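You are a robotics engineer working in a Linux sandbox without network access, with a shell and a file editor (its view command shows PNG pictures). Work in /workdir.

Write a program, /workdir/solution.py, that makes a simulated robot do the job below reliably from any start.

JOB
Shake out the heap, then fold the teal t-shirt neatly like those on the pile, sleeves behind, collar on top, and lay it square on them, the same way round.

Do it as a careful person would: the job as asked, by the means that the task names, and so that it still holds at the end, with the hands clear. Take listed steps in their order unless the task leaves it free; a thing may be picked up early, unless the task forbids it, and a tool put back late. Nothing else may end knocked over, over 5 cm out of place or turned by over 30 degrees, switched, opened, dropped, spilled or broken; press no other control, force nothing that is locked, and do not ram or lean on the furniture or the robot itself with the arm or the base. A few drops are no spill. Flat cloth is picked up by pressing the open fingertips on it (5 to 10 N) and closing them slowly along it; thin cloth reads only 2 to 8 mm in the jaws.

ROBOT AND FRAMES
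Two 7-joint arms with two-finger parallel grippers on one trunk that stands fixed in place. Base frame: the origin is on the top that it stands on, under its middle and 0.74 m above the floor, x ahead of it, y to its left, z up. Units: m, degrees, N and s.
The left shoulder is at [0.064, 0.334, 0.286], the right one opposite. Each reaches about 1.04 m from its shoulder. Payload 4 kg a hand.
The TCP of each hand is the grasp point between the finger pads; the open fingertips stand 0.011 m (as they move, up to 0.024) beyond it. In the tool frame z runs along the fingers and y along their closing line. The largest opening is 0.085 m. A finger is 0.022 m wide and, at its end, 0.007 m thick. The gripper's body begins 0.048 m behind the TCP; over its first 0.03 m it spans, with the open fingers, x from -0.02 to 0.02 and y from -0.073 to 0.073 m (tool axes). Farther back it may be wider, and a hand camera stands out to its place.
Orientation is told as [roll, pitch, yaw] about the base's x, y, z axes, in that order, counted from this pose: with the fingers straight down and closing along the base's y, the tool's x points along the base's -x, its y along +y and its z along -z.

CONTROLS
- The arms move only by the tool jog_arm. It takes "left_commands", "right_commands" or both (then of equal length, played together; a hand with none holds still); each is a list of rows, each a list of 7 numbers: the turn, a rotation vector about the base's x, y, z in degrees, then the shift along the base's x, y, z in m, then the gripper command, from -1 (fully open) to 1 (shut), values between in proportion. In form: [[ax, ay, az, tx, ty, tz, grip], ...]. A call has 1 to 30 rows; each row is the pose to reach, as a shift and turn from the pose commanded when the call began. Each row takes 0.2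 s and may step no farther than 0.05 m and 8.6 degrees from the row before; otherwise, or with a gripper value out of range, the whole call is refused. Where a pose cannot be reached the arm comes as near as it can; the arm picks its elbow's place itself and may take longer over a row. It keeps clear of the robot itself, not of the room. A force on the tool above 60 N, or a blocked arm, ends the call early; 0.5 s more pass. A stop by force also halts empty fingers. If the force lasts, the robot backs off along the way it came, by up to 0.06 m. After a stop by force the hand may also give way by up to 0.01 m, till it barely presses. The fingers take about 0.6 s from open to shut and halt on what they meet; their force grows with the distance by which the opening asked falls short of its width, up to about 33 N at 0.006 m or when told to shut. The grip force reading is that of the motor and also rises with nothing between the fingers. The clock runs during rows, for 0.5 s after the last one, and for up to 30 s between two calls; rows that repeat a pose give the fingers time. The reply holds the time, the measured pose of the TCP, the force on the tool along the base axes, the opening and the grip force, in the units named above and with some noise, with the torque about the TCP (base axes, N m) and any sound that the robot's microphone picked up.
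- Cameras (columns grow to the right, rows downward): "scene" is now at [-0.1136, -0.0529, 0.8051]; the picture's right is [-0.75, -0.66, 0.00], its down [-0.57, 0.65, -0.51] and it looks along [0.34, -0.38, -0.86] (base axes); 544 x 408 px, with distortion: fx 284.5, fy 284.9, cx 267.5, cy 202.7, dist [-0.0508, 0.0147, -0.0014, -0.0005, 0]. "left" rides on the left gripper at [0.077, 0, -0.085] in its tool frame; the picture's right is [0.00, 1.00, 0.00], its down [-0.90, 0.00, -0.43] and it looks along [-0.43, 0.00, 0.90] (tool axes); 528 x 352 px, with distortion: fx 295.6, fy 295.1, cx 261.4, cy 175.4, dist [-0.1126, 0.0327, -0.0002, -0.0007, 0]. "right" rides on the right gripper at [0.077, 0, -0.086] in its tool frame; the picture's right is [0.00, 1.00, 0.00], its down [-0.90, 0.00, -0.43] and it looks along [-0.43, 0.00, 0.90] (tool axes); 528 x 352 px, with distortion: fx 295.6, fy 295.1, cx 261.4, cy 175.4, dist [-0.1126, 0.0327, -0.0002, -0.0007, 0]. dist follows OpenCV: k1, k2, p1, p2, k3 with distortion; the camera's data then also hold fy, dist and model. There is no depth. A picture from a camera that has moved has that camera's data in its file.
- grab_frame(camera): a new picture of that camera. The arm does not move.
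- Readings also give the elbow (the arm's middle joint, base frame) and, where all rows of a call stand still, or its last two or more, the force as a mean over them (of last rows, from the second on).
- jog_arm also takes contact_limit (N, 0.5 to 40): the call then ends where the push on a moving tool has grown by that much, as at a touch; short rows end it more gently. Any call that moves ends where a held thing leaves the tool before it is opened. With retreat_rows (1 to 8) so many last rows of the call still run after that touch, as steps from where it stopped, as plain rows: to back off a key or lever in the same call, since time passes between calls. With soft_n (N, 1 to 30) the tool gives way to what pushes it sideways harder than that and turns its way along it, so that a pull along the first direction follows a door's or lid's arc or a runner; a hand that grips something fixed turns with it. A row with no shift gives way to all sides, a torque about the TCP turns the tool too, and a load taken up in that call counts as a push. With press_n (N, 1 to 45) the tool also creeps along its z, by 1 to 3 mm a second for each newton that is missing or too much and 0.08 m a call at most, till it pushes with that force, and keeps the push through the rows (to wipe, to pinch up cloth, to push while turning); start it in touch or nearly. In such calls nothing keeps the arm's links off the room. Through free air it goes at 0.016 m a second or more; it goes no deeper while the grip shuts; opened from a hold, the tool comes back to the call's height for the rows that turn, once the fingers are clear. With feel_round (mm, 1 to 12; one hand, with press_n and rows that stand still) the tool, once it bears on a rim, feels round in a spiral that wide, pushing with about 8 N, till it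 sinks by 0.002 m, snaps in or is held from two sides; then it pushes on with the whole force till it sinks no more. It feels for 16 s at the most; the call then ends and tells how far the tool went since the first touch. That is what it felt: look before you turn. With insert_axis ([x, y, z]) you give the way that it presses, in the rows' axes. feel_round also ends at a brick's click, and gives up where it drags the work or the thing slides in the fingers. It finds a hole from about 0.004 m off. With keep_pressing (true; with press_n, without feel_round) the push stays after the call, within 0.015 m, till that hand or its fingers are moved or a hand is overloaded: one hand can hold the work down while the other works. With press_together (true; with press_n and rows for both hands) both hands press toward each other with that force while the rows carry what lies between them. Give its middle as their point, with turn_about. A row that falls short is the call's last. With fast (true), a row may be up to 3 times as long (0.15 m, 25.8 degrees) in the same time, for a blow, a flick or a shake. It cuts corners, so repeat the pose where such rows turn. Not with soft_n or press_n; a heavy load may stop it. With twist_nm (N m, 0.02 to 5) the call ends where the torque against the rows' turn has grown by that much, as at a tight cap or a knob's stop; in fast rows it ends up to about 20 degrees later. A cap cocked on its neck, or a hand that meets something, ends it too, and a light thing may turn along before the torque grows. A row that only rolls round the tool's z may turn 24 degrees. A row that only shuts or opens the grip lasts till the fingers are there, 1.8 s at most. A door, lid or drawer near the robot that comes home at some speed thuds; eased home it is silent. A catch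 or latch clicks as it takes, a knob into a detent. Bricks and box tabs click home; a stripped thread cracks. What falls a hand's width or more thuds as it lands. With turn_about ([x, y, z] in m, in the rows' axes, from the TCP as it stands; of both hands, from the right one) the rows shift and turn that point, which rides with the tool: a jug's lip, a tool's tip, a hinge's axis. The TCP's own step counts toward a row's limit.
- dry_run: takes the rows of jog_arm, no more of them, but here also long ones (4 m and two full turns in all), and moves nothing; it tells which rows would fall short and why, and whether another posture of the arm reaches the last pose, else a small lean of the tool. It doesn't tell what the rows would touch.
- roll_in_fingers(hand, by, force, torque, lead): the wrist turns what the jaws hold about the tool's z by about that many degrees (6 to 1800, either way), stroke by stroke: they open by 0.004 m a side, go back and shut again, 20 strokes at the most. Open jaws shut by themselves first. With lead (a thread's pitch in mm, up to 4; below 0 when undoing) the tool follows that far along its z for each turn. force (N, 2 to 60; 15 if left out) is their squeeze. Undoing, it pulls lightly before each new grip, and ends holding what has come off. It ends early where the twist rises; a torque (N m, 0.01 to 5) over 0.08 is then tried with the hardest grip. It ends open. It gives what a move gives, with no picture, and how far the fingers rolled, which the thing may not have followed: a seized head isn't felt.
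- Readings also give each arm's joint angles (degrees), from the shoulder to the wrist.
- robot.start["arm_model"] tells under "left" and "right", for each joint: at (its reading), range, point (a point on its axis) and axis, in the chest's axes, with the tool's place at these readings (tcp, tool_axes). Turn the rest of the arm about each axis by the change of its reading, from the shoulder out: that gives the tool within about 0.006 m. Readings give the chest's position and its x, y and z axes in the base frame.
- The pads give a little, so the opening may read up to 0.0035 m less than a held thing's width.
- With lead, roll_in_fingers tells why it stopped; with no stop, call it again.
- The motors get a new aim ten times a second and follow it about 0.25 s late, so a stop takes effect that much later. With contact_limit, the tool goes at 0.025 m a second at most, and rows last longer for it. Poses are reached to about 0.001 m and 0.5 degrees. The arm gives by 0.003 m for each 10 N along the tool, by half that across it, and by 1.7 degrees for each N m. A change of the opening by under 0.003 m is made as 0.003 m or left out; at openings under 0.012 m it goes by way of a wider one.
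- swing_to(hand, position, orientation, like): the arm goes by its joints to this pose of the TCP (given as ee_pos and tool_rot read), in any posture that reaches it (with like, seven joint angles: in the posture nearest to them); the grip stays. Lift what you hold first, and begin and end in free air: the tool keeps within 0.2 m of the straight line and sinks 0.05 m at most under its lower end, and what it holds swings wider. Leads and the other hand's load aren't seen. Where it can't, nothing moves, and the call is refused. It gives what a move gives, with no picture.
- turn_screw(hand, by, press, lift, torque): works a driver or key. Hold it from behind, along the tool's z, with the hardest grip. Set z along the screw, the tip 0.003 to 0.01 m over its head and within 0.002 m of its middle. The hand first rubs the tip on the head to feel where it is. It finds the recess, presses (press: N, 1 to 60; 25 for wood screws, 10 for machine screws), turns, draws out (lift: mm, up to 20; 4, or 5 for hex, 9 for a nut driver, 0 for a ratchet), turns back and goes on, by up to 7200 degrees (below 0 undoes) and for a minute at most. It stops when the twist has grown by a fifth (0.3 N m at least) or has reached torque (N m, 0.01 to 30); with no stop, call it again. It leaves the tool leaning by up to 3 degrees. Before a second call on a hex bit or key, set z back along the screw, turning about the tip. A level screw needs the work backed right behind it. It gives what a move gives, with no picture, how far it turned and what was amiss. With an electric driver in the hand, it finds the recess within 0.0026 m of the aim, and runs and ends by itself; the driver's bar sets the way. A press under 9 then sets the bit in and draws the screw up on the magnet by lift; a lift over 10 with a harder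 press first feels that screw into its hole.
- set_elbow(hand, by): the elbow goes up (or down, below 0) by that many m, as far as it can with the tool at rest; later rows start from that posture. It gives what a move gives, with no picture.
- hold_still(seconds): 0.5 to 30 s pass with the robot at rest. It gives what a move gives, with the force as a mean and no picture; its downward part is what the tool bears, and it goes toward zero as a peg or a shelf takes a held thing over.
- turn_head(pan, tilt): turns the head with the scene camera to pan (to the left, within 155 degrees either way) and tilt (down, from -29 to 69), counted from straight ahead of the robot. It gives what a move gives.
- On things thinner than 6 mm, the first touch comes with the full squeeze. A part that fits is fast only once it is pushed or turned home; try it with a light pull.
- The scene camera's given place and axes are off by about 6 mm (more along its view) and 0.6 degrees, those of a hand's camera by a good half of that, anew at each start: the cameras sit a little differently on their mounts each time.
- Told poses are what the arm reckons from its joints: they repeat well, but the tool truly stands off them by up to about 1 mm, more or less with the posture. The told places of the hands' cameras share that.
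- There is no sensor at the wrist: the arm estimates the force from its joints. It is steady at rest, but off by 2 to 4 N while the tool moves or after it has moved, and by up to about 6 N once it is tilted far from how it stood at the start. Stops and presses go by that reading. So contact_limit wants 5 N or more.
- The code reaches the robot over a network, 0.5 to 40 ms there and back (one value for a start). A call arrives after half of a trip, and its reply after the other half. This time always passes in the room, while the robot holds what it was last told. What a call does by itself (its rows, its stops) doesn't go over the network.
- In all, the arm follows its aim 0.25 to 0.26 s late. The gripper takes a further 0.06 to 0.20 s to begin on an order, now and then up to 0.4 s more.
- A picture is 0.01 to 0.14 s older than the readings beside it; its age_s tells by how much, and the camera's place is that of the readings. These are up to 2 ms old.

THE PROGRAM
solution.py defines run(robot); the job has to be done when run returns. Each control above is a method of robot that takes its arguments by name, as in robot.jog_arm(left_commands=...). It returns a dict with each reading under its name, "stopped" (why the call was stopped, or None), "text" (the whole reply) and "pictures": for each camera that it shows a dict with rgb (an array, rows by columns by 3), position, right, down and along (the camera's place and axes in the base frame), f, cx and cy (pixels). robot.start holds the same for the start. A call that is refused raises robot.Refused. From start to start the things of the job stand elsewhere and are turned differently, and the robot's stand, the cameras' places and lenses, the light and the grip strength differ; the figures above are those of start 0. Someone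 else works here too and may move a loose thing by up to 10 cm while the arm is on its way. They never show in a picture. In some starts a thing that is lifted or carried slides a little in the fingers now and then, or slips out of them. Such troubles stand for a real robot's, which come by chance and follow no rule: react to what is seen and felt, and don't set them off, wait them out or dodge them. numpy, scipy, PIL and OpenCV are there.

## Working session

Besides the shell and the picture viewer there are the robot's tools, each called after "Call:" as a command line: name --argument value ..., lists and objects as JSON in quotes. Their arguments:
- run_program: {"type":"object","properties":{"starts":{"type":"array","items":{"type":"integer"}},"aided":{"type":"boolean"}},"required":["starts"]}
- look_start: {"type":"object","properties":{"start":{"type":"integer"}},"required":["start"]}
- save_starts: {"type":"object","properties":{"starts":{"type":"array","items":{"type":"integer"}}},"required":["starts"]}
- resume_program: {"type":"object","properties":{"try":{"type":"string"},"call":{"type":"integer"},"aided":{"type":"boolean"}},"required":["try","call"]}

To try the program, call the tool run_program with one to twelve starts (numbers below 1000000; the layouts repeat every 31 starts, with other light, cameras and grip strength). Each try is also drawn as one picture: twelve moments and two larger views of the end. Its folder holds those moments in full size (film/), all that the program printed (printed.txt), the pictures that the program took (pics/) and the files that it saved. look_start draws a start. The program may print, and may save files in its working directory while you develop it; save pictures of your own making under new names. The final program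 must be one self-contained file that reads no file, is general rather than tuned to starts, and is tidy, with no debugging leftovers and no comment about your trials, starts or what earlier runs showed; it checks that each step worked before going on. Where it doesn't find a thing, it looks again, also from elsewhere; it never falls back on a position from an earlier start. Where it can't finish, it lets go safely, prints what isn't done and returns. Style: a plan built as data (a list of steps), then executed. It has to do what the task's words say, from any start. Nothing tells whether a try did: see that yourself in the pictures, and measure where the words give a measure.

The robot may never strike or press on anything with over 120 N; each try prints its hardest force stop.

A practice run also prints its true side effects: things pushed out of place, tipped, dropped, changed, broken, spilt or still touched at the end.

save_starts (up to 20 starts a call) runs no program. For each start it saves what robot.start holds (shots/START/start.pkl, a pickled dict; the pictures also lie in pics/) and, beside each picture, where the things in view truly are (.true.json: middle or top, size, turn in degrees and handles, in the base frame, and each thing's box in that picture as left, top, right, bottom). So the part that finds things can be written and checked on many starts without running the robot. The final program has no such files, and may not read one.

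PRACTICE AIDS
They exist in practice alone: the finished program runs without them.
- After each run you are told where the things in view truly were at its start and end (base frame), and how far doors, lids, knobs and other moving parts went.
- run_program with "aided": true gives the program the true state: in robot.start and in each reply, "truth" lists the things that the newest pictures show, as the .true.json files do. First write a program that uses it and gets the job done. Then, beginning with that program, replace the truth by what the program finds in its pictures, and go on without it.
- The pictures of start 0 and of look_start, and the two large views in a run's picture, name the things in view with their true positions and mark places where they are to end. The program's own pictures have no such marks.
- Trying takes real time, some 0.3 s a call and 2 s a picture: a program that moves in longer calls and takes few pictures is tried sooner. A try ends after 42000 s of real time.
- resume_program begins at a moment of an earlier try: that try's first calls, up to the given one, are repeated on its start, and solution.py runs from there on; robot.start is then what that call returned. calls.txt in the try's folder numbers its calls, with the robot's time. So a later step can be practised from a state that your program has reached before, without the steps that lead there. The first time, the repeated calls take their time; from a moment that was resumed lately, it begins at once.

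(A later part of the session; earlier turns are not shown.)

```bash
cd /workdir/src; cat d_vision.py
```

```text
# ---------------------------------------------------------------- seeing

CLOTH_HEIGHT = 0.008        # of a lying edge, as seen from above


def behind_fingers(x, y):
    """Which rays of a hand camera may end on its open fingers."""
    return ((y > 0.10 + 0.6 * np.maximum(np.abs(x) - 0.49, 0))
            & (np.abs(x) > 0.28 + 0.45 * np.maximum(y - 0.28, 0)))


class Picture:
    """A camera's picture, and which of its pixels aren't covered by the robot."""

    def __init__(self, data, balls, radii, on_hand):
        self.data, self.position = data, np.array(data['position'])
        self.axes = np.array([data['right'], data['down'], data['along']]).T
        self.rgb = np.ascontiguousarray(data['rgb']).astype(np.float32)
        height, width = self.rgb.shape[:2]
        self.clear = np.zeros((height, width), np.float32)
        self.clear[2:-2, 2:-2] = 1
        depths = (balls - self.position) @ self.axes[:, 2]
        for pixel, depth, radius in zip(self.pixels(balls), depths, radii):
            if depth > 0.15 and pixel[0] > -9999:
                size = data['f'] * radius / depth
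                cv2.circle(self.clear, (int(pixel[0]), int(pixel[1])), int(1.15 * size), 0, -1)
        if on_hand:
            rows, columns = np.indices((height, width))
            self.clear[behind_fingers((columns - data['cx']) / data['f'],
                                      (rows - data['cy']) / data['f'])] = 0

    def pixels(self, points):
        data, local = self.data, (points - self.position) @ self.axes
        x, y = np.moveaxis(local[..., :2] / np.maximum(local[..., 2:], 1e-3), -1, 0)
        k1, k2, p1, p2, k3 = data.get('dist', np.zeros(5))
        r = x * x + y * y
        grown = 1 + r * (k1 + r * (k2 + r * k3))
        u = data['f'] * (x * grown + 2 * p1 * x * y + p2 * (r + 2 * x * x)) + data['cx']
        v = data.get('fy', data['f']) * (y * grown + p1 * (r + 2 * y * y) + 2 * p2 * x * y) + data['cy']
        return np.where((r < 2.2)[..., None], np.stack([u, v], -1), -9999).astype(np.float32)


class TopView:
    """A picture redrawn from above on a level plane, in a frame's rows (s) and columns (t)."""

    def __init__(self, picture, frame, height=CLOTH_HEIGHT, half=0.42, cell=0.002):
        self.picture, self.frame, self.height, self.cell = picture, frame, height, cell
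        self.ticks = np.arange(-half, half, cell)
        self.xy = frame.at(self.ticks[:, None], self.ticks[None, :])
        pixels = picture.pixels(lifted(self.xy, height))
        self.rgb = cv2.remap(picture.rgb, pixels, None, cv2.INTER_LINEAR)
        self.clear = cv2.remap(picture.clear, pixels, None, cv2.INTER_NEAREST) > 0
        self.inside = cv2.remap(np.ones_like(picture.clear), pixels, None, cv2.INTER_LINEAR) > 0.99
        red, green, blue = np.moveaxis(np.log(cv2.GaussianBlur(self.rgb, (0, 0), 0.8) + 6), -1, 0)
        self.green_over_red, self.green_over_blue = green - red, green - blue

    def morph(self, mask, operation, radius):
        size = 2 * max(1, round(radius / self.cell)) + 1
        disc = cv2.getStructuringElement(cv2.MORPH_ELLIPSE, (size, size))
        return cv2.morphologyEx(mask.astype(np.uint8), operation, disc) > 0

    @cached_property
    def teal(self):
        """Cells of the shirts' colour, cut halfway between that and what lies around it."""
        cool = (self.green_over_red > 0.3) & (np.abs(self.green_over_blue) < 0.4) & self.inside
        core = self.morph(cool, cv2.MORPH_ERODE, 0.012)
        if not core.any():
            return core
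        depth, hue = np.median(self.green_over_red[core]), np.median(self.green_over_blue[core])
        near = np.abs(self.green_over_blue - hue) < 0.3
        teal = (self.green_over_red > max(0.4 * depth, 0.2)) & near & self.inside
        return self.morph(teal, cv2.MORPH_OPEN, 0.004)

    @cached_property
    def cloth(self):
        """Teal cells, the print's blue, purple, red and green ones, and all that they enclose."""
        over_red, over_blue = self.green_over_red, self.green_over_blue
        vivid = ((over_blue < -0.3) | (over_red < -0.45) & (over_blue < 0.2)
                 | (over_red > 0.6) & (over_blue > 0.25))
        vivid = self.morph(vivid & self.clear, cv2.MORPH_OPEN, 0.004)
        vivid &= self.morph(self.teal, cv2.MORPH_DILATE, 0.025)
        return ndimage.binary_fill_holes(self.morph(self.teal | vivid, cv2.MORPH_CLOSE, 0.004))

    @cached_property
    def printed(self):
        return self.morph(self.cloth & ~self.teal & self.clear, cv2.MORPH_OPEN, 0.008)

    @cached_property
    def lower_print(self):
        """The print's blue, purple and red dots, which nothing on the table looks like."""
        return self.morph(self.printed & (self.green_over_blue < 0.2), cv2.MORPH_OPEN, 0.006)

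    def pieces(self, mask, least=0.002):
        """The connected parts of a mask that have some area, largest first."""
        labels, _ = ndimage.label(mask)
        areas = np.bincount(labels.ravel())[1:] * self.cell ** 2
        return [labels == i + 1 for i in np.argsort(-areas) if areas[i] > least]

    def garments(self):
        """The cloth, parted into the things that it makes up even if they touch; largest first."""
        cores, count = ndimage.label(self.morph(self.cloth, cv2.MORPH_ERODE, 0.04))
        joined_up, _ = ndimage.label(self.cloth)
        nearest = cores[tuple(ndimage.distance_transform_edt(
            cores == 0, return_distances=False, return_indices=True))]
        parts = [(nearest == i) & np.isin(joined_up, joined_up[cores == i])
                 for i in range(1, count + 1)]
        return sorted(parts, key=lambda part: -part.sum())

    def area(self, mask):
        return mask.sum() * self.cell ** 2

    def places_at(self, height):
        """Where the rays through the cells meet another level."""
        eye = self.picture.position
        return eye[:2] + (self.xy - eye[:2]) * (eye[2] - height) / (eye[2] - self.height)

    def covered_by(self, box, margin):
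        """The cells that a box stands on or hides."""
        return np.any([box.outside(self.places_at(z)) < margin
                       for z in (self.height, box.top / 2, box.top)], 0)

    def locate(self, earlier):
        """Where an earlier view's frame would have to lie for its print to fall on this one's."""
        cells = earlier.morph(earlier.printed, cv2.MORPH_DILATE, 0.008)[::2, ::2]
        s, t = earlier.frame.of(earlier.xy[::2, ::2][cells])
        now = np.dstack([self.green_over_red, self.green_over_blue])
        then = np.dstack([earlier.green_over_red, earlier.green_over_blue])[::2, ::2][cells]
        now, then = now - np.median(now[self.teal], 0), then - np.median(
            np.dstack([earlier.green_over_red, earlier.green_over_blue])[earlier.teal], 0)
        best, ticks = earlier.frame, np.arange(-6, 7)
        for shift, turn in ((0.012, 6.0), (0.002, 1.0)):
            origins = best.at(shift * ticks[:, None], shift * ticks[None, :]).reshape(-1, 1, 2)
            angles = best.angle + turn * ticks
            misfit = np.array([
                np.minimum(norm(self.sample(now, Frame(origins, angle).at(s, t)) - then), 0.8).mean(-1)
                for angle in angles])
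            i, j = np.unravel_index(misfit.argmin(), misfit.shape)
            best = Frame(origins[j, 0], angles[i])
        return best, misfit.min()

    def outline(self, mask):
        """The edge of a mask's largest part, anticlockwise, about a cell from point to point."""
        contours, _ = cv2.findContours(mask.astype(np.uint8), cv2.RETR_EXTERNAL, cv2.CHAIN_APPROX_NONE)
        columns, rows = max(contours, key=cv2.contourArea)[:, 0].T
        points = ndimage.gaussian_filter1d(self.xy[rows, columns], 1.2, axis=0, mode='wrap')
        x, y = points.T
        return points if (x * np.roll(y, -1) - y * np.roll(x, -1)).sum() > 0 else points[::-1]

    def sample(self, mask, xy):
        index = np.round((np.stack(self.frame.of(xy)) - self.ticks[0]) / self.cell).astype(int)
        return mask[tuple(np.clip(index, 0, len(self.ticks) - 1))]


@dataclass
class Corner:
    point: np.ndarray
    inward: np.ndarray


def corners(outline, reach=11):
    """The outward corners of an outline."""
    before, after = (unit(np.roll(outline, shift, 0) - outline) for shift in (reach, -reach))
    angle = (bearing(before) - bearing(after)) % 360
    sharp = (angle == ndimage.minimum_filter1d(angle, 2 * reach, mode='wrap')) & (angle < 150)
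    return [Corner(outline[i], unit(before[i] + after[i])) for i in np.flatnonzero(sharp)]


def fit_box(outline, angle, swing=10):
    """The rectangle round an outline, turned from the given angle till the sides run along it."""
    def crookedness(way):
        s, t = Frame(np.zeros(2), way).of(outline)
        total = 0.0
        for along, across in ((s, t), (t, s)):
            middle = np.abs(across - (across.max() + across.min()) / 2) < 0.38 * np.ptp(across)
            high = along > (along.max() + along.min()) / 2
            total += sum(((side - side.mean()) ** 2).sum()
                         for side in (along[middle & ~high], along[middle & high]) if len(side))
        return total
    frame = Frame(np.zeros(2), min(angle + np.arange(-swing, swing + 0.1, 0.5), key=crookedness))
    low, high = np.percentile(frame.of(outline), (0.5, 99.5), axis=1)
    return Box(frame.at(*(low + high) / 2), frame.angle, *(high - low))


def table_edges(picture, angle):
    """The rectangle at this angle whose edges best part the wooden top from the floor."""
    view = TopView(picture, Frame(np.zeros(2), angle), 0.0, half=1.1, cell=0.005)
    red_less, blue_less = view.green_over_red, view.green_over_blue
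    yellow = blue_less + 1.5 * red_less
    teal = view.morph((red_less > 0.45) & view.inside, cv2.MORPH_OPEN, 0.01)
    ring = (view.morph(teal, cv2.MORPH_DILATE, 0.05) & ~view.morph(teal, cv2.MORPH_DILATE, 0.015)
            & view.inside)
    wood = np.percentile(blue_less[ring], 80)
    wooden = (blue_less > wood - 0.22) & (red_less < 0.12) & view.inside
    beyond = view.inside & (red_less < 0.15)
    steps = {}
    for axis, sign in itertools.product((0, 1), (-1, 1)):
        def moved(image, cells):
            return np.roll(image, sign * cells, axis)
        step = (moved(yellow, 2) + moved(yellow, 3) - moved(yellow, -2) - moved(yellow, -3)) / 2
        step = np.clip(step, -0.12, 0.12) * (
            moved(wooden, 2) & moved(wooden, 3) & moved(beyond, -2) & moved(beyond, -3)
            & (moved(blue_less, -2) > wood / 3))
        steps[axis, sign] = step.T if axis else step
    cells, middle = np.argwhere(teal), len(view.ticks) // 2
    cells = cells[np.abs(cells - np.median(cells, 0)).max(1) < 72]
    inner_low = np.minimum(np.percentile(cells, 3, axis=0), middle - 12).astype(int)
    inner_high = np.maximum(np.percentile(cells, 97, axis=0) - 4, middle + 12).astype(int)
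    low, high, support = np.maximum(inner_low - 32, 0), inner_high + 16, np.zeros((2, 2))
    for axis in (0, 1) * 3:
        down, up = (steps[axis, sign][:, low[1 - axis]:high[1 - axis]].sum(1) for sign in (-1, 1))
        low[axis] = 5 + np.argmax(down[5:inner_low[axis]])
        high[axis] = inner_high[axis] + np.argmax(up[inner_high[axis]:-5])
        support[:, axis] = down[low[axis]], up[high[axis]]
    ends = view.ticks[np.array([low, high])]
    unseen = support.argmin()           # the far end of the table is out of sight
    ends.flat[unseen] = -0.27 if unseen < 2 else 0.27
    return (support.sum() - support.min(),
            Box(view.frame.at(*ends.mean(0)), angle, *(ends[1] - ends[0])))


def find_table(picture):
    def best(angles):
        return max((table_edges(picture, angle) for angle in angles), key=lambda pair: pair[0])[1]
    return best(best(np.arange(-44, 46, 2.0)).angle + np.arange(-1.5, 1.6, 0.5))


def farthest(values, places, place):
    """The most of an outline's positive values at a place across it; NaN where it has a gap."""
    near = (np.abs(places - place) < 0.004) & (values > 0.03)
    return values[near].max() if near.any() else np.nan
```

```bash
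cd /workdir/src; cat e_routes.py
```

```text
# ---------------------------------------------------------------- routes
# A flat shirt's frame has its origin at the neck, with s running to the hem.
# That of a folded one has it in the middle, with s running to the collar.

SHIRT_LENGTH = 0.43
SLEEVE_AT = 0.11                            # s of the sleeves' tips
HEM_HOLD, SLEEVE_HOLD = 0.305, 0.43         # between the hands, with the cloth taut
EASIEST = np.array([0.42, 0.0])             # the middle of what both hands reach
HALF_FOLD_TAKES = 0.033                     # of the shirt's length
PINCH_GAP = 0.045
TIP_HEIGHT = 0.03                           # of the TCP, with the fingertips just clear


class Tune:
    side_lean, side_rise, side_open, side_z, side_sweep = 35, 0.05, 0.022, 0.015, 0.03
    side_gap, side_inset, side_pull, tip_inset, side_slide = 0.042, 0.005, 0.005, 0.022, 1.0
    hem_inset, lay_lean, hem_crease, sleeve_crease = 0.005, 30, -0.005, -0.012
    half_lean, half_rise, half_gap, half_inset, half_t, half_beyond = 0, 0.09, 0.045, 0.014, 0.067, 0.025
    half_sweep, half_z, half_wider, pile_fold, pile_draw = 0.035, 0.022, 0.0, 0.007, 0.042
    carry_bite, carry_gap, carry_lean, carry_z, carry_sweep, carry_open, carry_t = 0.033, 0, 20, 0.047, 0.03, 0.03, 0.066
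    carry_free, carry_ahead, carry_glide, carry_apart, carry_press = 'free', 0.006, 0.0, 0.004, 0
    carry_way = (0.04, 1.0), (0.35, 0.86), (0.72, 0.55), (0.95, 0.2), (1.0, 0.0)
    tuck_to, tuck_lean, tuck_back = 0.03, 30, 0.005
    pile_at, pile_crease, least_out, pile_pull, pile_rise = 0.125, -0.015, 0.19, 0.02, 0.075
    push_cost, push_lean, push_z, more_shakes = 12, 25, 0.021, 2
    trim, trims, trim_crease, neat = 0.016, 2, -0.008, 0.024


def ground(pile, xy, margin=0.0):
    return pile.top if np.min(pile.outside(xy)) < margin else 0.0


def fingertips(xy, yaw, gap):
    return Frame(xy, yaw).at(0.0, np.array([-1, 1]) * (gap / 2 + 0.004))


def on_one_level(pile, xy, inward, gap):
    """A pinch, moved along its closing line till it doesn't straddle the pile's edge."""
    for shift in sorted(np.arange(-0.01, 0.045, 0.005), key=abs):
        beside = pile.outside(fingertips(xy + shift * inward, bearing(inward) + 90, gap))
        if (beside > 0.016).all() or (beside < 0).all():
            return xy + shift * inward
    return xy


def pinch_keys(pile, xy, yaw, gap=PINCH_GAP, slack=0.0, thickness=0.0, slide=(0.0, 0.0)):
    low = ground(pile, fingertips(xy, yaw, gap), 0.012) + thickness + TIP_HEIGHT
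    return [Key(lifted(xy + slide, z), yaw, gap, freedom='pinch', slack=slack, slide=np.array(slide))
            for z in (max(HOVER, low + 0.12), low)]


def release_keys(last, gap, away=(0.0, 0.0)):
    """Open the fingers, sweep the cloth's edge flat with them and rise."""
    opened = replace(last, gap=gap)
    return [opened] + [replace(opened, point=last.point + lifted(away, z))
                       for z in (0.0, HOVER - TIP_HEIGHT)]


def hold_keys(holds, step=0.045, turn=0):
    """Keys for both hands from rows of middle x, y, z, the way faced and the hands' distance."""
    keys = {hand: [] for hand in HANDS}
    for *middle, facing, distance in holds:
        for hand, side in zip(HANDS, (0.5, -0.5)):
            point = middle + lifted(side * distance * heading(facing + 90), 0.0)
            keys[hand].append(Key(point, facing + 90 + turn, step=step))
    return keys


def blend(start, goal):
    """Holds that lead from one to another in short strides, turning the short way."""
    change = np.array(goal, float) - start
    change[3] = wrap(change[3])
    count = int(max(norm(change[:3]) / 0.16, abs(change[3]) / 40)) + 1
    return [start + change * (i + 1) / count for i in range(count)]


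def clear_of_shoulders(hold, room=0.36):
    """A hold, moved out till neither hand is close to its own shoulder."""
    hold = np.array(hold)
    for hand, (key,) in hold_keys([hold]).items():
        out = key.point[:2] - SHOULDER[hand][:2]
        hold[:2] += max(room - norm(out), 0) * unit(out)
    return hold


def joined(*parts):
    return {hand: [key for part in parts for key in part[hand]] for hand in parts[0]}


def arch_keys(pile, first, goal, thickness, rise, lean, sweep):
    """Carry an edge over in an arch from a key, and let it go with the wrist leaning ahead."""
    start, keys = first.point[:2], []
    ahead, last = unit(goal - start), ground(pile, goal, 0.025) + thickness + TIP_HEIGHT
    for share, up in ((0.08, 0.45), (0.3, 0.88), (0.55, 1.0), (0.82, 0.62), (1, 0)):
        z = first.point[2] + np.sqrt(share) * (last - first.point[2]) + up * rise
        keys.append(Key(lifted(start + share * (goal - start), z), first.yaw,
                        lean=share * lean * ahead, step=0.03))
    return keys + release_keys(keys[-1], Tune.side_open, sweep * ahead)


@dataclass
class Lay:
    """Laying a hanging shirt down along a frame, from where its low end first touches."""
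    frame: Frame
    forward: bool       # whether the hands move the way that they face
    drop: float         # how far the shirt hangs down
    run: float          # how far the hands travel
    width: float        # between the hands
    narrowed: float     # the most of that at the end
    on_pile: bool = False   # then the hands fold their corners in before they let go
    cost: float = 0.0

    def facing(self):
        return self.frame.angle + (0 if self.forward else 180)

    def turn(self):
        """Corners that are to be folded in are pinched along the hem, not across it."""
        return 90 * self.on_pile

    def lift_keys(self, grips, pile, slack):
        """Pinch two points (the left hand's first) and raise the shirt by them till it hangs."""
        line = grips[0] - grips[1]
        slide = unit(line) * PINCH_GAP / 2 * self.on_pile
        apart = norm(line) - PINCH_GAP * self.on_pile
        raised = np.array([*np.mean(grips, 0), 0.15, bearing(line) - 90, apart])
        hang = [*self.frame.at(0.13), self.drop + 0.045, self.facing(), apart]
        pinches = {hand: pinch_keys(pile, xy, bearing(line) + self.turn(), slack=slack, slide=side * slide)
                   for hand, xy, side in zip(HANDS, grips, (-1, 1))}
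        rising = {hand: [replace(track[0], slack=0.7 * slack)]
                  for hand, track in hold_keys([raised], turn=self.turn()).items()}
        return joined(pinches, rising, hold_keys(blend(raised, hang), turn=self.turn()))

    def lay_keys(self, pile, near=0.0):
        facing = near + wrap(self.facing() - near)
        last = 0.06 if self.narrowed < self.width else 0.037 + self.on_pile * (pile.top + 0.005)
        holds = [[*self.frame.at(0.0), self.drop + 0.04, facing, self.width]]
        for share in (0, 0.25, 0.5, 0.77, 1):
            height = (self.drop + 0.01) * (1 - share) + last * share ** 3
            width = self.width - max(self.width - self.narrowed, 0) * share ** 3
            holds.append([*self.frame.at(min(share * max(self.run, self.drop - 0.02), self.run)),
                          height, facing, width])
        keys = hold_keys(holds, 0.04, self.turn())
        ahead = heading(self.frame.angle)
        for track in keys.values():
            for key in track:
                key.point[2] = max(key.point[2], ground(pile, key.point[:2], 0.03) + 0.037)
            if not self.on_pile:
                track[-2].lean, track[-1].lean = 0.5 * Tune.lay_lean * ahead, Tune.lay_lean * ahead
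                track += release_keys(track[-1], 0.03, 0.025 * ahead)
        return self.with_tucks(keys, pile) if self.on_pile else keys

    def with_tucks(self, keys, pile):
        """Add keys that fold the held corners over onto the pile, one hand after the other."""
        for hand in HANDS:
            track, waiting = keys[hand], keys[other_hand(hand)]
            held = track[-1]
            side = np.sign(self.frame.of(held.point[:2])[1])
            outward = side * heading(self.frame.angle + 90)
            goal = self.frame.at(self.run - Tune.tuck_back, side * Tune.tuck_to)
            fold = arch_keys(pile, held, goal, Tune.side_z, 0.04, Tune.tuck_lean, Tune.side_sweep)
            track += fold + [replace(fold[-1], point=held.point + 0.14 * UP, lean=15 * outward)]
            waiting += [replace(waiting[-1], lean=-15 * outward)] * (len(fold) + 1)
        return keys

    def route(self, grips, pile, slack):
        """The whole way from the pinch to letting go, and how many of its keys are the lift."""
        lift = self.lift_keys(grips, pile, slack)
        keys = joined(lift, self.lay_keys(pile, lift['left'][-1].yaw - 90 - self.turn()))
        return solve(keys, pile), len(lift['left'])


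def side_tracks(flat, side, edges, pile, on_pile=False):
    """Fold a side onto the back by one or two points of its edge: rows of s, t and the crease's t."""
    tracks, gap, inward = [], Tune.side_gap, heading(flat.angle - 90 * side)
    pull, rise = (Tune.pile_pull, Tune.pile_rise) if on_pile else (Tune.side_pull, Tune.side_rise)
    for (s, out, crease), apart in zip(edges, (-pull, pull)):
        start = on_one_level(pile, flat.at(s, side * (out - Tune.side_inset)), inward, gap)
        slide = Tune.side_slide * gap / 2
        way = max(2 * (side * flat.of(start)[1] - crease) - gap + slide, out - crease)
        goal = start + way * inward + apart * heading(flat.angle)
        keys = pinch_keys(pile, start, flat.angle, gap, slide=slide * inward)
        tracks.append(keys + arch_keys(pile, keys[-1], goal, Tune.side_z, min(rise, 0.7 * way),
                                       Tune.side_lean, Tune.side_sweep))
    return tracks


def half_tracks(flat, shoulders, pile, hem=None):
    """Fold the collar half onto the hem half by the shoulders, given as (s, t).

    With no hem given, that half lies on the pile and is drawn back till the fold meets its edge.
    """
    tracks, gap = [], Tune.half_gap
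    for s, t in shoulders:
        grip, wider = s + Tune.half_inset, np.sign(t) * Tune.half_wider
        keys = pinch_keys(pile, flat.at(grip, t), flat.angle + 90, gap)
        if hem is None:
            free = pile.length + 0.006 - grip - gap / 2
            yaw = keys[0].yaw + wrap(pile.angle - flat.angle)
            back, up = (free + Tune.pile_draw) * heading(55)
            keys += [Key(lifted(flat.at(grip + 0.02, t), pile.top + 0.12), yaw, step=0.03),
                     Key(lifted(pile.at(-pile.length / 2 - back, t), pile.top + TIP_HEIGHT + up), yaw, step=0.02)]
            goal, rise = pile.at(free + Tune.pile_fold - pile.length / 2, t + wider), 0.03
        else:
            goal, rise = flat.at(hem + Tune.half_beyond - grip, t + wider), Tune.half_rise
        tracks.append(keys + arch_keys(pile, keys[-1], goal, Tune.half_z, rise, Tune.half_lean,
                                       Tune.half_sweep))
    return tracks


def carry_tracks(folded, pile, strip=SHIRT_LENGTH + 0.01):
    """Lift the folded shirt by its open end, through all layers, and lay it on the pile fold first."""
    fold, apart = -folded.length / 2, 2 * Tune.carry_t + Tune.carry_apart
    hem = fold + strip - folded.length - HALF_FOLD_TAKES
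    grip = hem - Tune.carry_bite
    gap = Tune.carry_gap or float(np.clip(folded.length / 2 - 0.003 - grip, 0.045, 0.08))
    hang = grip - fold
    top = hang + pile.top + 0.06
    holds = [np.array([*folded.at(fold + share * hang), z + ground(pile, folded.origin), folded.angle, apart])
             for share, z in ((0.85, 0.55 * hang), (0.35, hang + 0.01))]
    holds.append(np.array([*folded.at(fold + 0.25 * hang), top, folded.angle, apart]))
    across = blend(holds[-1], [*pile.at(fold + 0.008), top, pile.angle, apart])
    holds += [clear_of_shoulders(hold) for hold in across[:-1]] + across[-1:]
    for share, up in Tune.carry_way:
        z = pile.top + 0.047 + up * (hang - 0.035)
        holds.append([*pile.at(fold + share * (hang + Tune.carry_ahead)), z, holds[-1][3], apart])
    holds[-1][2] = pile.top + Tune.carry_z
    tracks, ahead = [], heading(pile.angle)
    for track, side in zip(hold_keys(holds, 0.03).values(), (1, -1)):
        keys = pinch_keys(pile, folded.at(grip + gap / 2, side * Tune.carry_t), folded.angle + 90, gap,
                          thickness=0.012, slide=-gap / 2 * heading(folded.angle))
        for key, share in zip(track[-6:], (0, 0, 0, 0.4, 0.8, 1)):
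            key.lean, key.stiff = share * Tune.carry_lean * ahead, 0.02
        track[-1].freedom = Tune.carry_free
        last = replace(track[-1], point=track[-1].point + lifted(Tune.carry_glide * ahead, 0.0), step=0.01 if Tune.carry_glide else 0.03)
        release = release_keys(last, Tune.carry_open, Tune.carry_sweep * ahead)
        release[-1].step = 0.03
        tracks.append(keys + track + release)
    return tracks


def push_track(pile, goal):
    """Slide the pile along its length to a goal, with the open fingertips behind its lowest shirt."""
    way = np.sign(pile.of(goal.origin)[0])
    start, end = (box.at(-way * (box.length / 2 + room)) for box, room in ((pile, 0.035), (goal, 0.004)))
    behind = -way * heading(pile.angle)
    points = ([lifted(start + 0.02 * behind, HOVER)] + list(lifted(np.linspace(start, end, 4), Tune.push_z))
              + [lifted(end + 0.02 * behind, Tune.push_z), lifted(end + 0.05 * behind, HOVER)])
    return [Key(point, pile.angle, FULL_GAP, Tune.push_lean * behind, 'pinch', step=0.025) for point in points]


# ---------------------------------------------------------------- where to do it

def mirrored(points):
    return np.array([(s, side * t) for s, t in points for side in (1, -1)])


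NECK_AT = 0.035                             # from where the hands start to lay the shirt
FLAT_EDGE = np.array([(0, 0.055), (0.04, 0.13), (0.11, 0.215), (0.17, 0.2), (0.22, 0.16),
                      (0.29, 0.16), (0.36, 0.16), (0.42, 0.16)]) + [NECK_AT, 0]
FLAT_GRIPS = mirrored([(0.03, 0.07), (0.11, 0.215), (0.4, 0.15), (0.43, 0.07)]) + [NECK_AT, 0]
FOLDED_AT = 0.35                            # s of the middle of the folded shirt
FOLDED_EDGE = mirrored([(-0.115, 0.095), (0, 0.095), (0.115, 0.095), (0.115, 0)]) + [NECK_AT + FOLDED_AT, 0]
SHAKEN_RUN, SHAKEN_END = 0.29, 0.34         # the hands' way, and their distance at its end
SHAKEN_EDGE = np.array([(0.0, 0.15), (0.04, 0.16), (0.12, 0.16), (0.2, 0.16), (SHAKEN_RUN, 0.17)])
SHAKEN_HEM = mirrored([(0.042, 0.152)])


class Places:
    """Frames all over the table, in rows that follow the pile, with what speaks against each."""

    def __init__(self, table, pile, edge, grips, forward, turn):
        ticks = np.arange(-45, 46) * 0.02
        origins = pile.at(ticks[:, None], ticks[None, :]).reshape(-1, 2)
        origins = origins[(table.outside(origins) < 0.02) & (origins[:, 0] > 0) & (norm(origins) < 0.8)]
        angles = wrap(pile.angle + np.arange(0, 360, 10))
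        self.origins = np.repeat(origins, len(angles), 0)
        self.angles = np.tile(angles, len(origins))
        middle = Frame(self.origins, self.angles).at(edge[:, 0].mean())
        askew = np.abs(wrap(self.angles + (0 if forward else 180) - 0.5 * bearing(middle)))
        keep = (askew < turn) & (table.outside(middle) < -0.1) & (middle[:, 0] > 0.1)
        self.origins, self.angles = self.origins[keep], self.angles[keep]
        self.cloth, held = self.points(mirrored(np.vstack([edge, edge[1::2] / [1, 3]]))), self.points(grips)
        reach = np.stack([norm(held - SHOULDER[hand][:2]) for hand in HANDS])
        s, t = Frame(self.origins[:, None], self.angles[:, None]).of(POSTS[:, :2])
        beside = np.max([np.abs(t) - np.interp(s, *edge.T), edge[0, 0] - s, s - edge[-1, 0]], 0)
        self.cost = ((askew[keep] / 70) ** 2 + (norm(middle[keep] - EASIEST) / 0.3) ** 2
                     + ramp(table.outside(self.cloth), -0.04, 0.04).sum(-1)
                     + 2 * ramp(beside - POSTS[:, 2], 0.05, -0.01).sum(-1)
                     + (ramp(reach, 0.3, 0.13) + ramp(reach, 0.55, 0.75)).min(0).sum(-1)
                     + 0.3 * ramp(reach, 0.6, 0.95).max(0).sum(-1)
                     + ramp(norm(held[..., None, :] - POSTS[:, :2]) - POSTS[:, 2], 0.13, 0.05).sum((-1, -2)))

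    def points(self, local):
        return Frame(self.origins[:, None], self.angles[:, None]).at(*local.T)

    def best(self, count, apart):
        """Some of the cheapest frames that aren't much alike, with their costs."""
        cost, found = self.cost.copy(), []
        while len(found) < count and np.isfinite(cost).any():
            i = cost.argmin()
            found.append((Frame(self.origins[i], self.angles[i]), cost[i]))
            cost[(norm(self.origins - self.origins[i]) < apart)
                 & (np.abs(wrap(self.angles - self.angles[i])) < 15)] = np.inf
        return found


def cheapest(candidates, cost_of):
    """The candidate with the least sum of its given and its worked out cost."""
    best, least = None, np.inf
    for candidate, cost in candidates:
        if cost + 2.5 < least:
            cost += cost_of(candidate, least - cost)
            if cost < least:
                best, least = candidate, cost
    return best, least


def plan_pile_place(pile):
    """Where both hands reach the pile: as it stands, or else drawn nearer along its length."""
    def effort(place, _):
        landing = [track[-8:] for track in carry_tracks(place, place)]
        pushes = [] if place is pile else [push_track(pile, place), push_track(place, pile)]
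        return 2 * solve_either(landing, place).cost + sum(solve_either([push]).cost for push in pushes)
    nearer = [(replace(pile, origin=pile.at(-way)), Tune.push_cost + 25 * way) for way in np.arange(0.1, 0.36, 0.05)]
    return cheapest([(pile, 0.0)] + nearer, effort)[0]


def frames_over_pile(pile):
    """Frames that put the hem half on the pile, with costs for being short of square on it."""
    frames = []
    for short, aside, turn in itertools.product((0.045, 0.025, 0.005), (0.0, 0.012, -0.012), (0, -4, 4, -8, 8)):
        hem = Frame(pile.at(pile.length / 2 - short, 0.0), pile.angle + turn)
        frame = Frame(hem.at(-SHIRT_LENGTH, aside), hem.angle)
        posts = norm(frame.at(*FLAT_GRIPS.T)[:, None] - POSTS[:, :2]) - POSTS[:, 2]
        frames.append((frame, 8 + ((0.045 - short) / 0.025) ** 2 + (aside / 0.008) ** 2 + (turn / 2) ** 2
                       + 2 * ramp(posts, 0.07, 0.01).sum()))
    return sorted(frames, key=lambda pair: pair[1])[:14]


def plan_flat_lay(table, pile, place, forward):
    """Where to fold: clear of the pile if there is room, else with the hem half square on it."""
    def lay_at(frame):
        over = bool(pile.outside(frame.at(0.33)) < 0)
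        return Lay(frame, forward, SHIRT_LENGTH, SHIRT_LENGTH, HEM_HOLD - 0.015 * over, np.inf, over)

    def effort(frame, enough):
        lay, flat = lay_at(frame), Frame(frame.at(NECK_AT), frame.angle)
        cost = solve(lay.lay_keys(pile), pile).cost
        shoulders = [(0.02, Tune.half_t), (0.02, -Tune.half_t)]
        edges = [(Tune.pile_at, 0.19, 0.08)] if lay.on_pile else [(SLEEVE_AT, 0.21, 0.08), (0.39, 0.155, 0.09)]
        later = [(half_tracks(flat, shoulders, pile, None if lay.on_pile else SHIRT_LENGTH), pile)]
        later += [(side_tracks(flat, side, edges, pile, lay.on_pile), pile) for side in (1, -1)]
        if not lay.on_pile:
            folded = replace(pile, origin=flat.at(FOLDED_AT), angle=flat.angle)
            later.append((carry_tracks(folded, place), place))
        for tracks, obstacle in later:
            if cost < enough:
                cost += 0.5 * min(solve_either(tracks, obstacle).cost, 10 * TOO_HARD)
        return cost

    places = Places(table, pile, FLAT_EDGE, FLAT_GRIPS, forward, 85)
    places.cost += (ramp(pile.outside(places.cloth).min(-1), 0.05, 0.02)
                    + ramp(place.outside(places.points(FOLDED_EDGE)).min(-1), 0.07, 0.04))
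    frame, cost = cheapest(places.best(8, 0.03), effort)
    if forward and cost > 2 * TOO_HARD:
        frame, cost = min((frame, cost), cheapest(frames_over_pile(pile), effort), key=lambda pair: pair[1])
    return frame and replace(lay_at(frame), cost=cost)


def spreads(hem, face_up, flat_lays, pile, deeper=0.0):
    """The best way to take a hem by its corners and lay the shirt face down: cost, lay, route, count.

    The corners are the left and the right one as seen from outside the shirt.
    """
    across = unit(hem[0] - hem[1])
    options, homes = [], np.array([SHOULDER[hand][:2] for hand in HANDS])
    for order in sorted(([0, 1], [1, 0]), key=lambda order: (norm(hem[order] - homes) ** 2).sum()):
        lay = flat_lays[face_up == (order[0] == 0)]
        if lay and lay.cost < min([option[0] for option in options] + [8 * TOO_HARD]):
            back, aside = (0.018, 0.005 + deeper) if lay.on_pile else (Tune.hem_inset + deeper, 0.022)
            grips = hem + back * heading(bearing(across) - 90) + np.outer([-aside, aside], across)
            if lay.on_pile and face_up:     # the hem then doubles back under the fingers
                lay = replace(lay, drop=lay.drop - 0.025, run=lay.run - 0.035, cost=lay.cost + 2 * TOO_HARD)
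            route, count = lay.route(grips[order], pile, 20)
            options.append((route.cost + lay.cost, lay, route, count))
    return min(options, key=lambda option: option[0], default=(np.inf, None, None, 0))


def plan_shaken_lay(table, pile, flat_lays):
    """Where to lay the shaken shirt so that its hem can be taken, whichever side is up."""
    candidates = []
    for forward in (True, False):
        places = Places(table, pile, SHAKEN_EDGE, SHAKEN_HEM, forward, 110)
        hem = places.points(mirrored([(0.04, 0.16), (0.04, 0.08), (0.04, 0.0)])[:-1])
        ends = places.points(mirrored([(SHAKEN_RUN, SHAKEN_END / 2)])[::1 if forward else -1])
        reach = norm(ends - np.array([SHOULDER[hand][:2] for hand in HANDS]))
        places.cost += (ramp(pile.outside(hem), 0.09, 0.045).sum(-1)
                        + ramp(table.outside(hem), -0.06, 0.0).sum(-1)
                        + 0.4 * (pile.outside(places.cloth) < 0.04).sum(-1)
                        + 2 * (ramp(reach, 0.3, 0.13) + ramp(reach, 0.6, 0.8)).sum(-1))
        candidates += [(Lay(frame, forward, 0.31, SHAKEN_RUN, SLEEVE_HOLD, SHAKEN_END), cost)
                       for frame, cost in places.best(14, 0.1)]
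    least = min(lay.cost for lay in flat_lays.values() if lay)
    faces = [False] if flat_lays[True].on_pile else [False, True]

    def effort(lay, enough):
        cost = solve(lay.lay_keys(pile), pile).cost
        for face_up in faces:
            if cost < enough:
                cost += (spreads(lay.frame.at(*SHAKEN_HEM.T), face_up, flat_lays, pile)[0] - least) / len(faces)
        return cost

    lay, cost = cheapest(sorted(candidates, key=lambda pair: pair[1]), effort)
    return lay and replace(lay, cost=cost)
```

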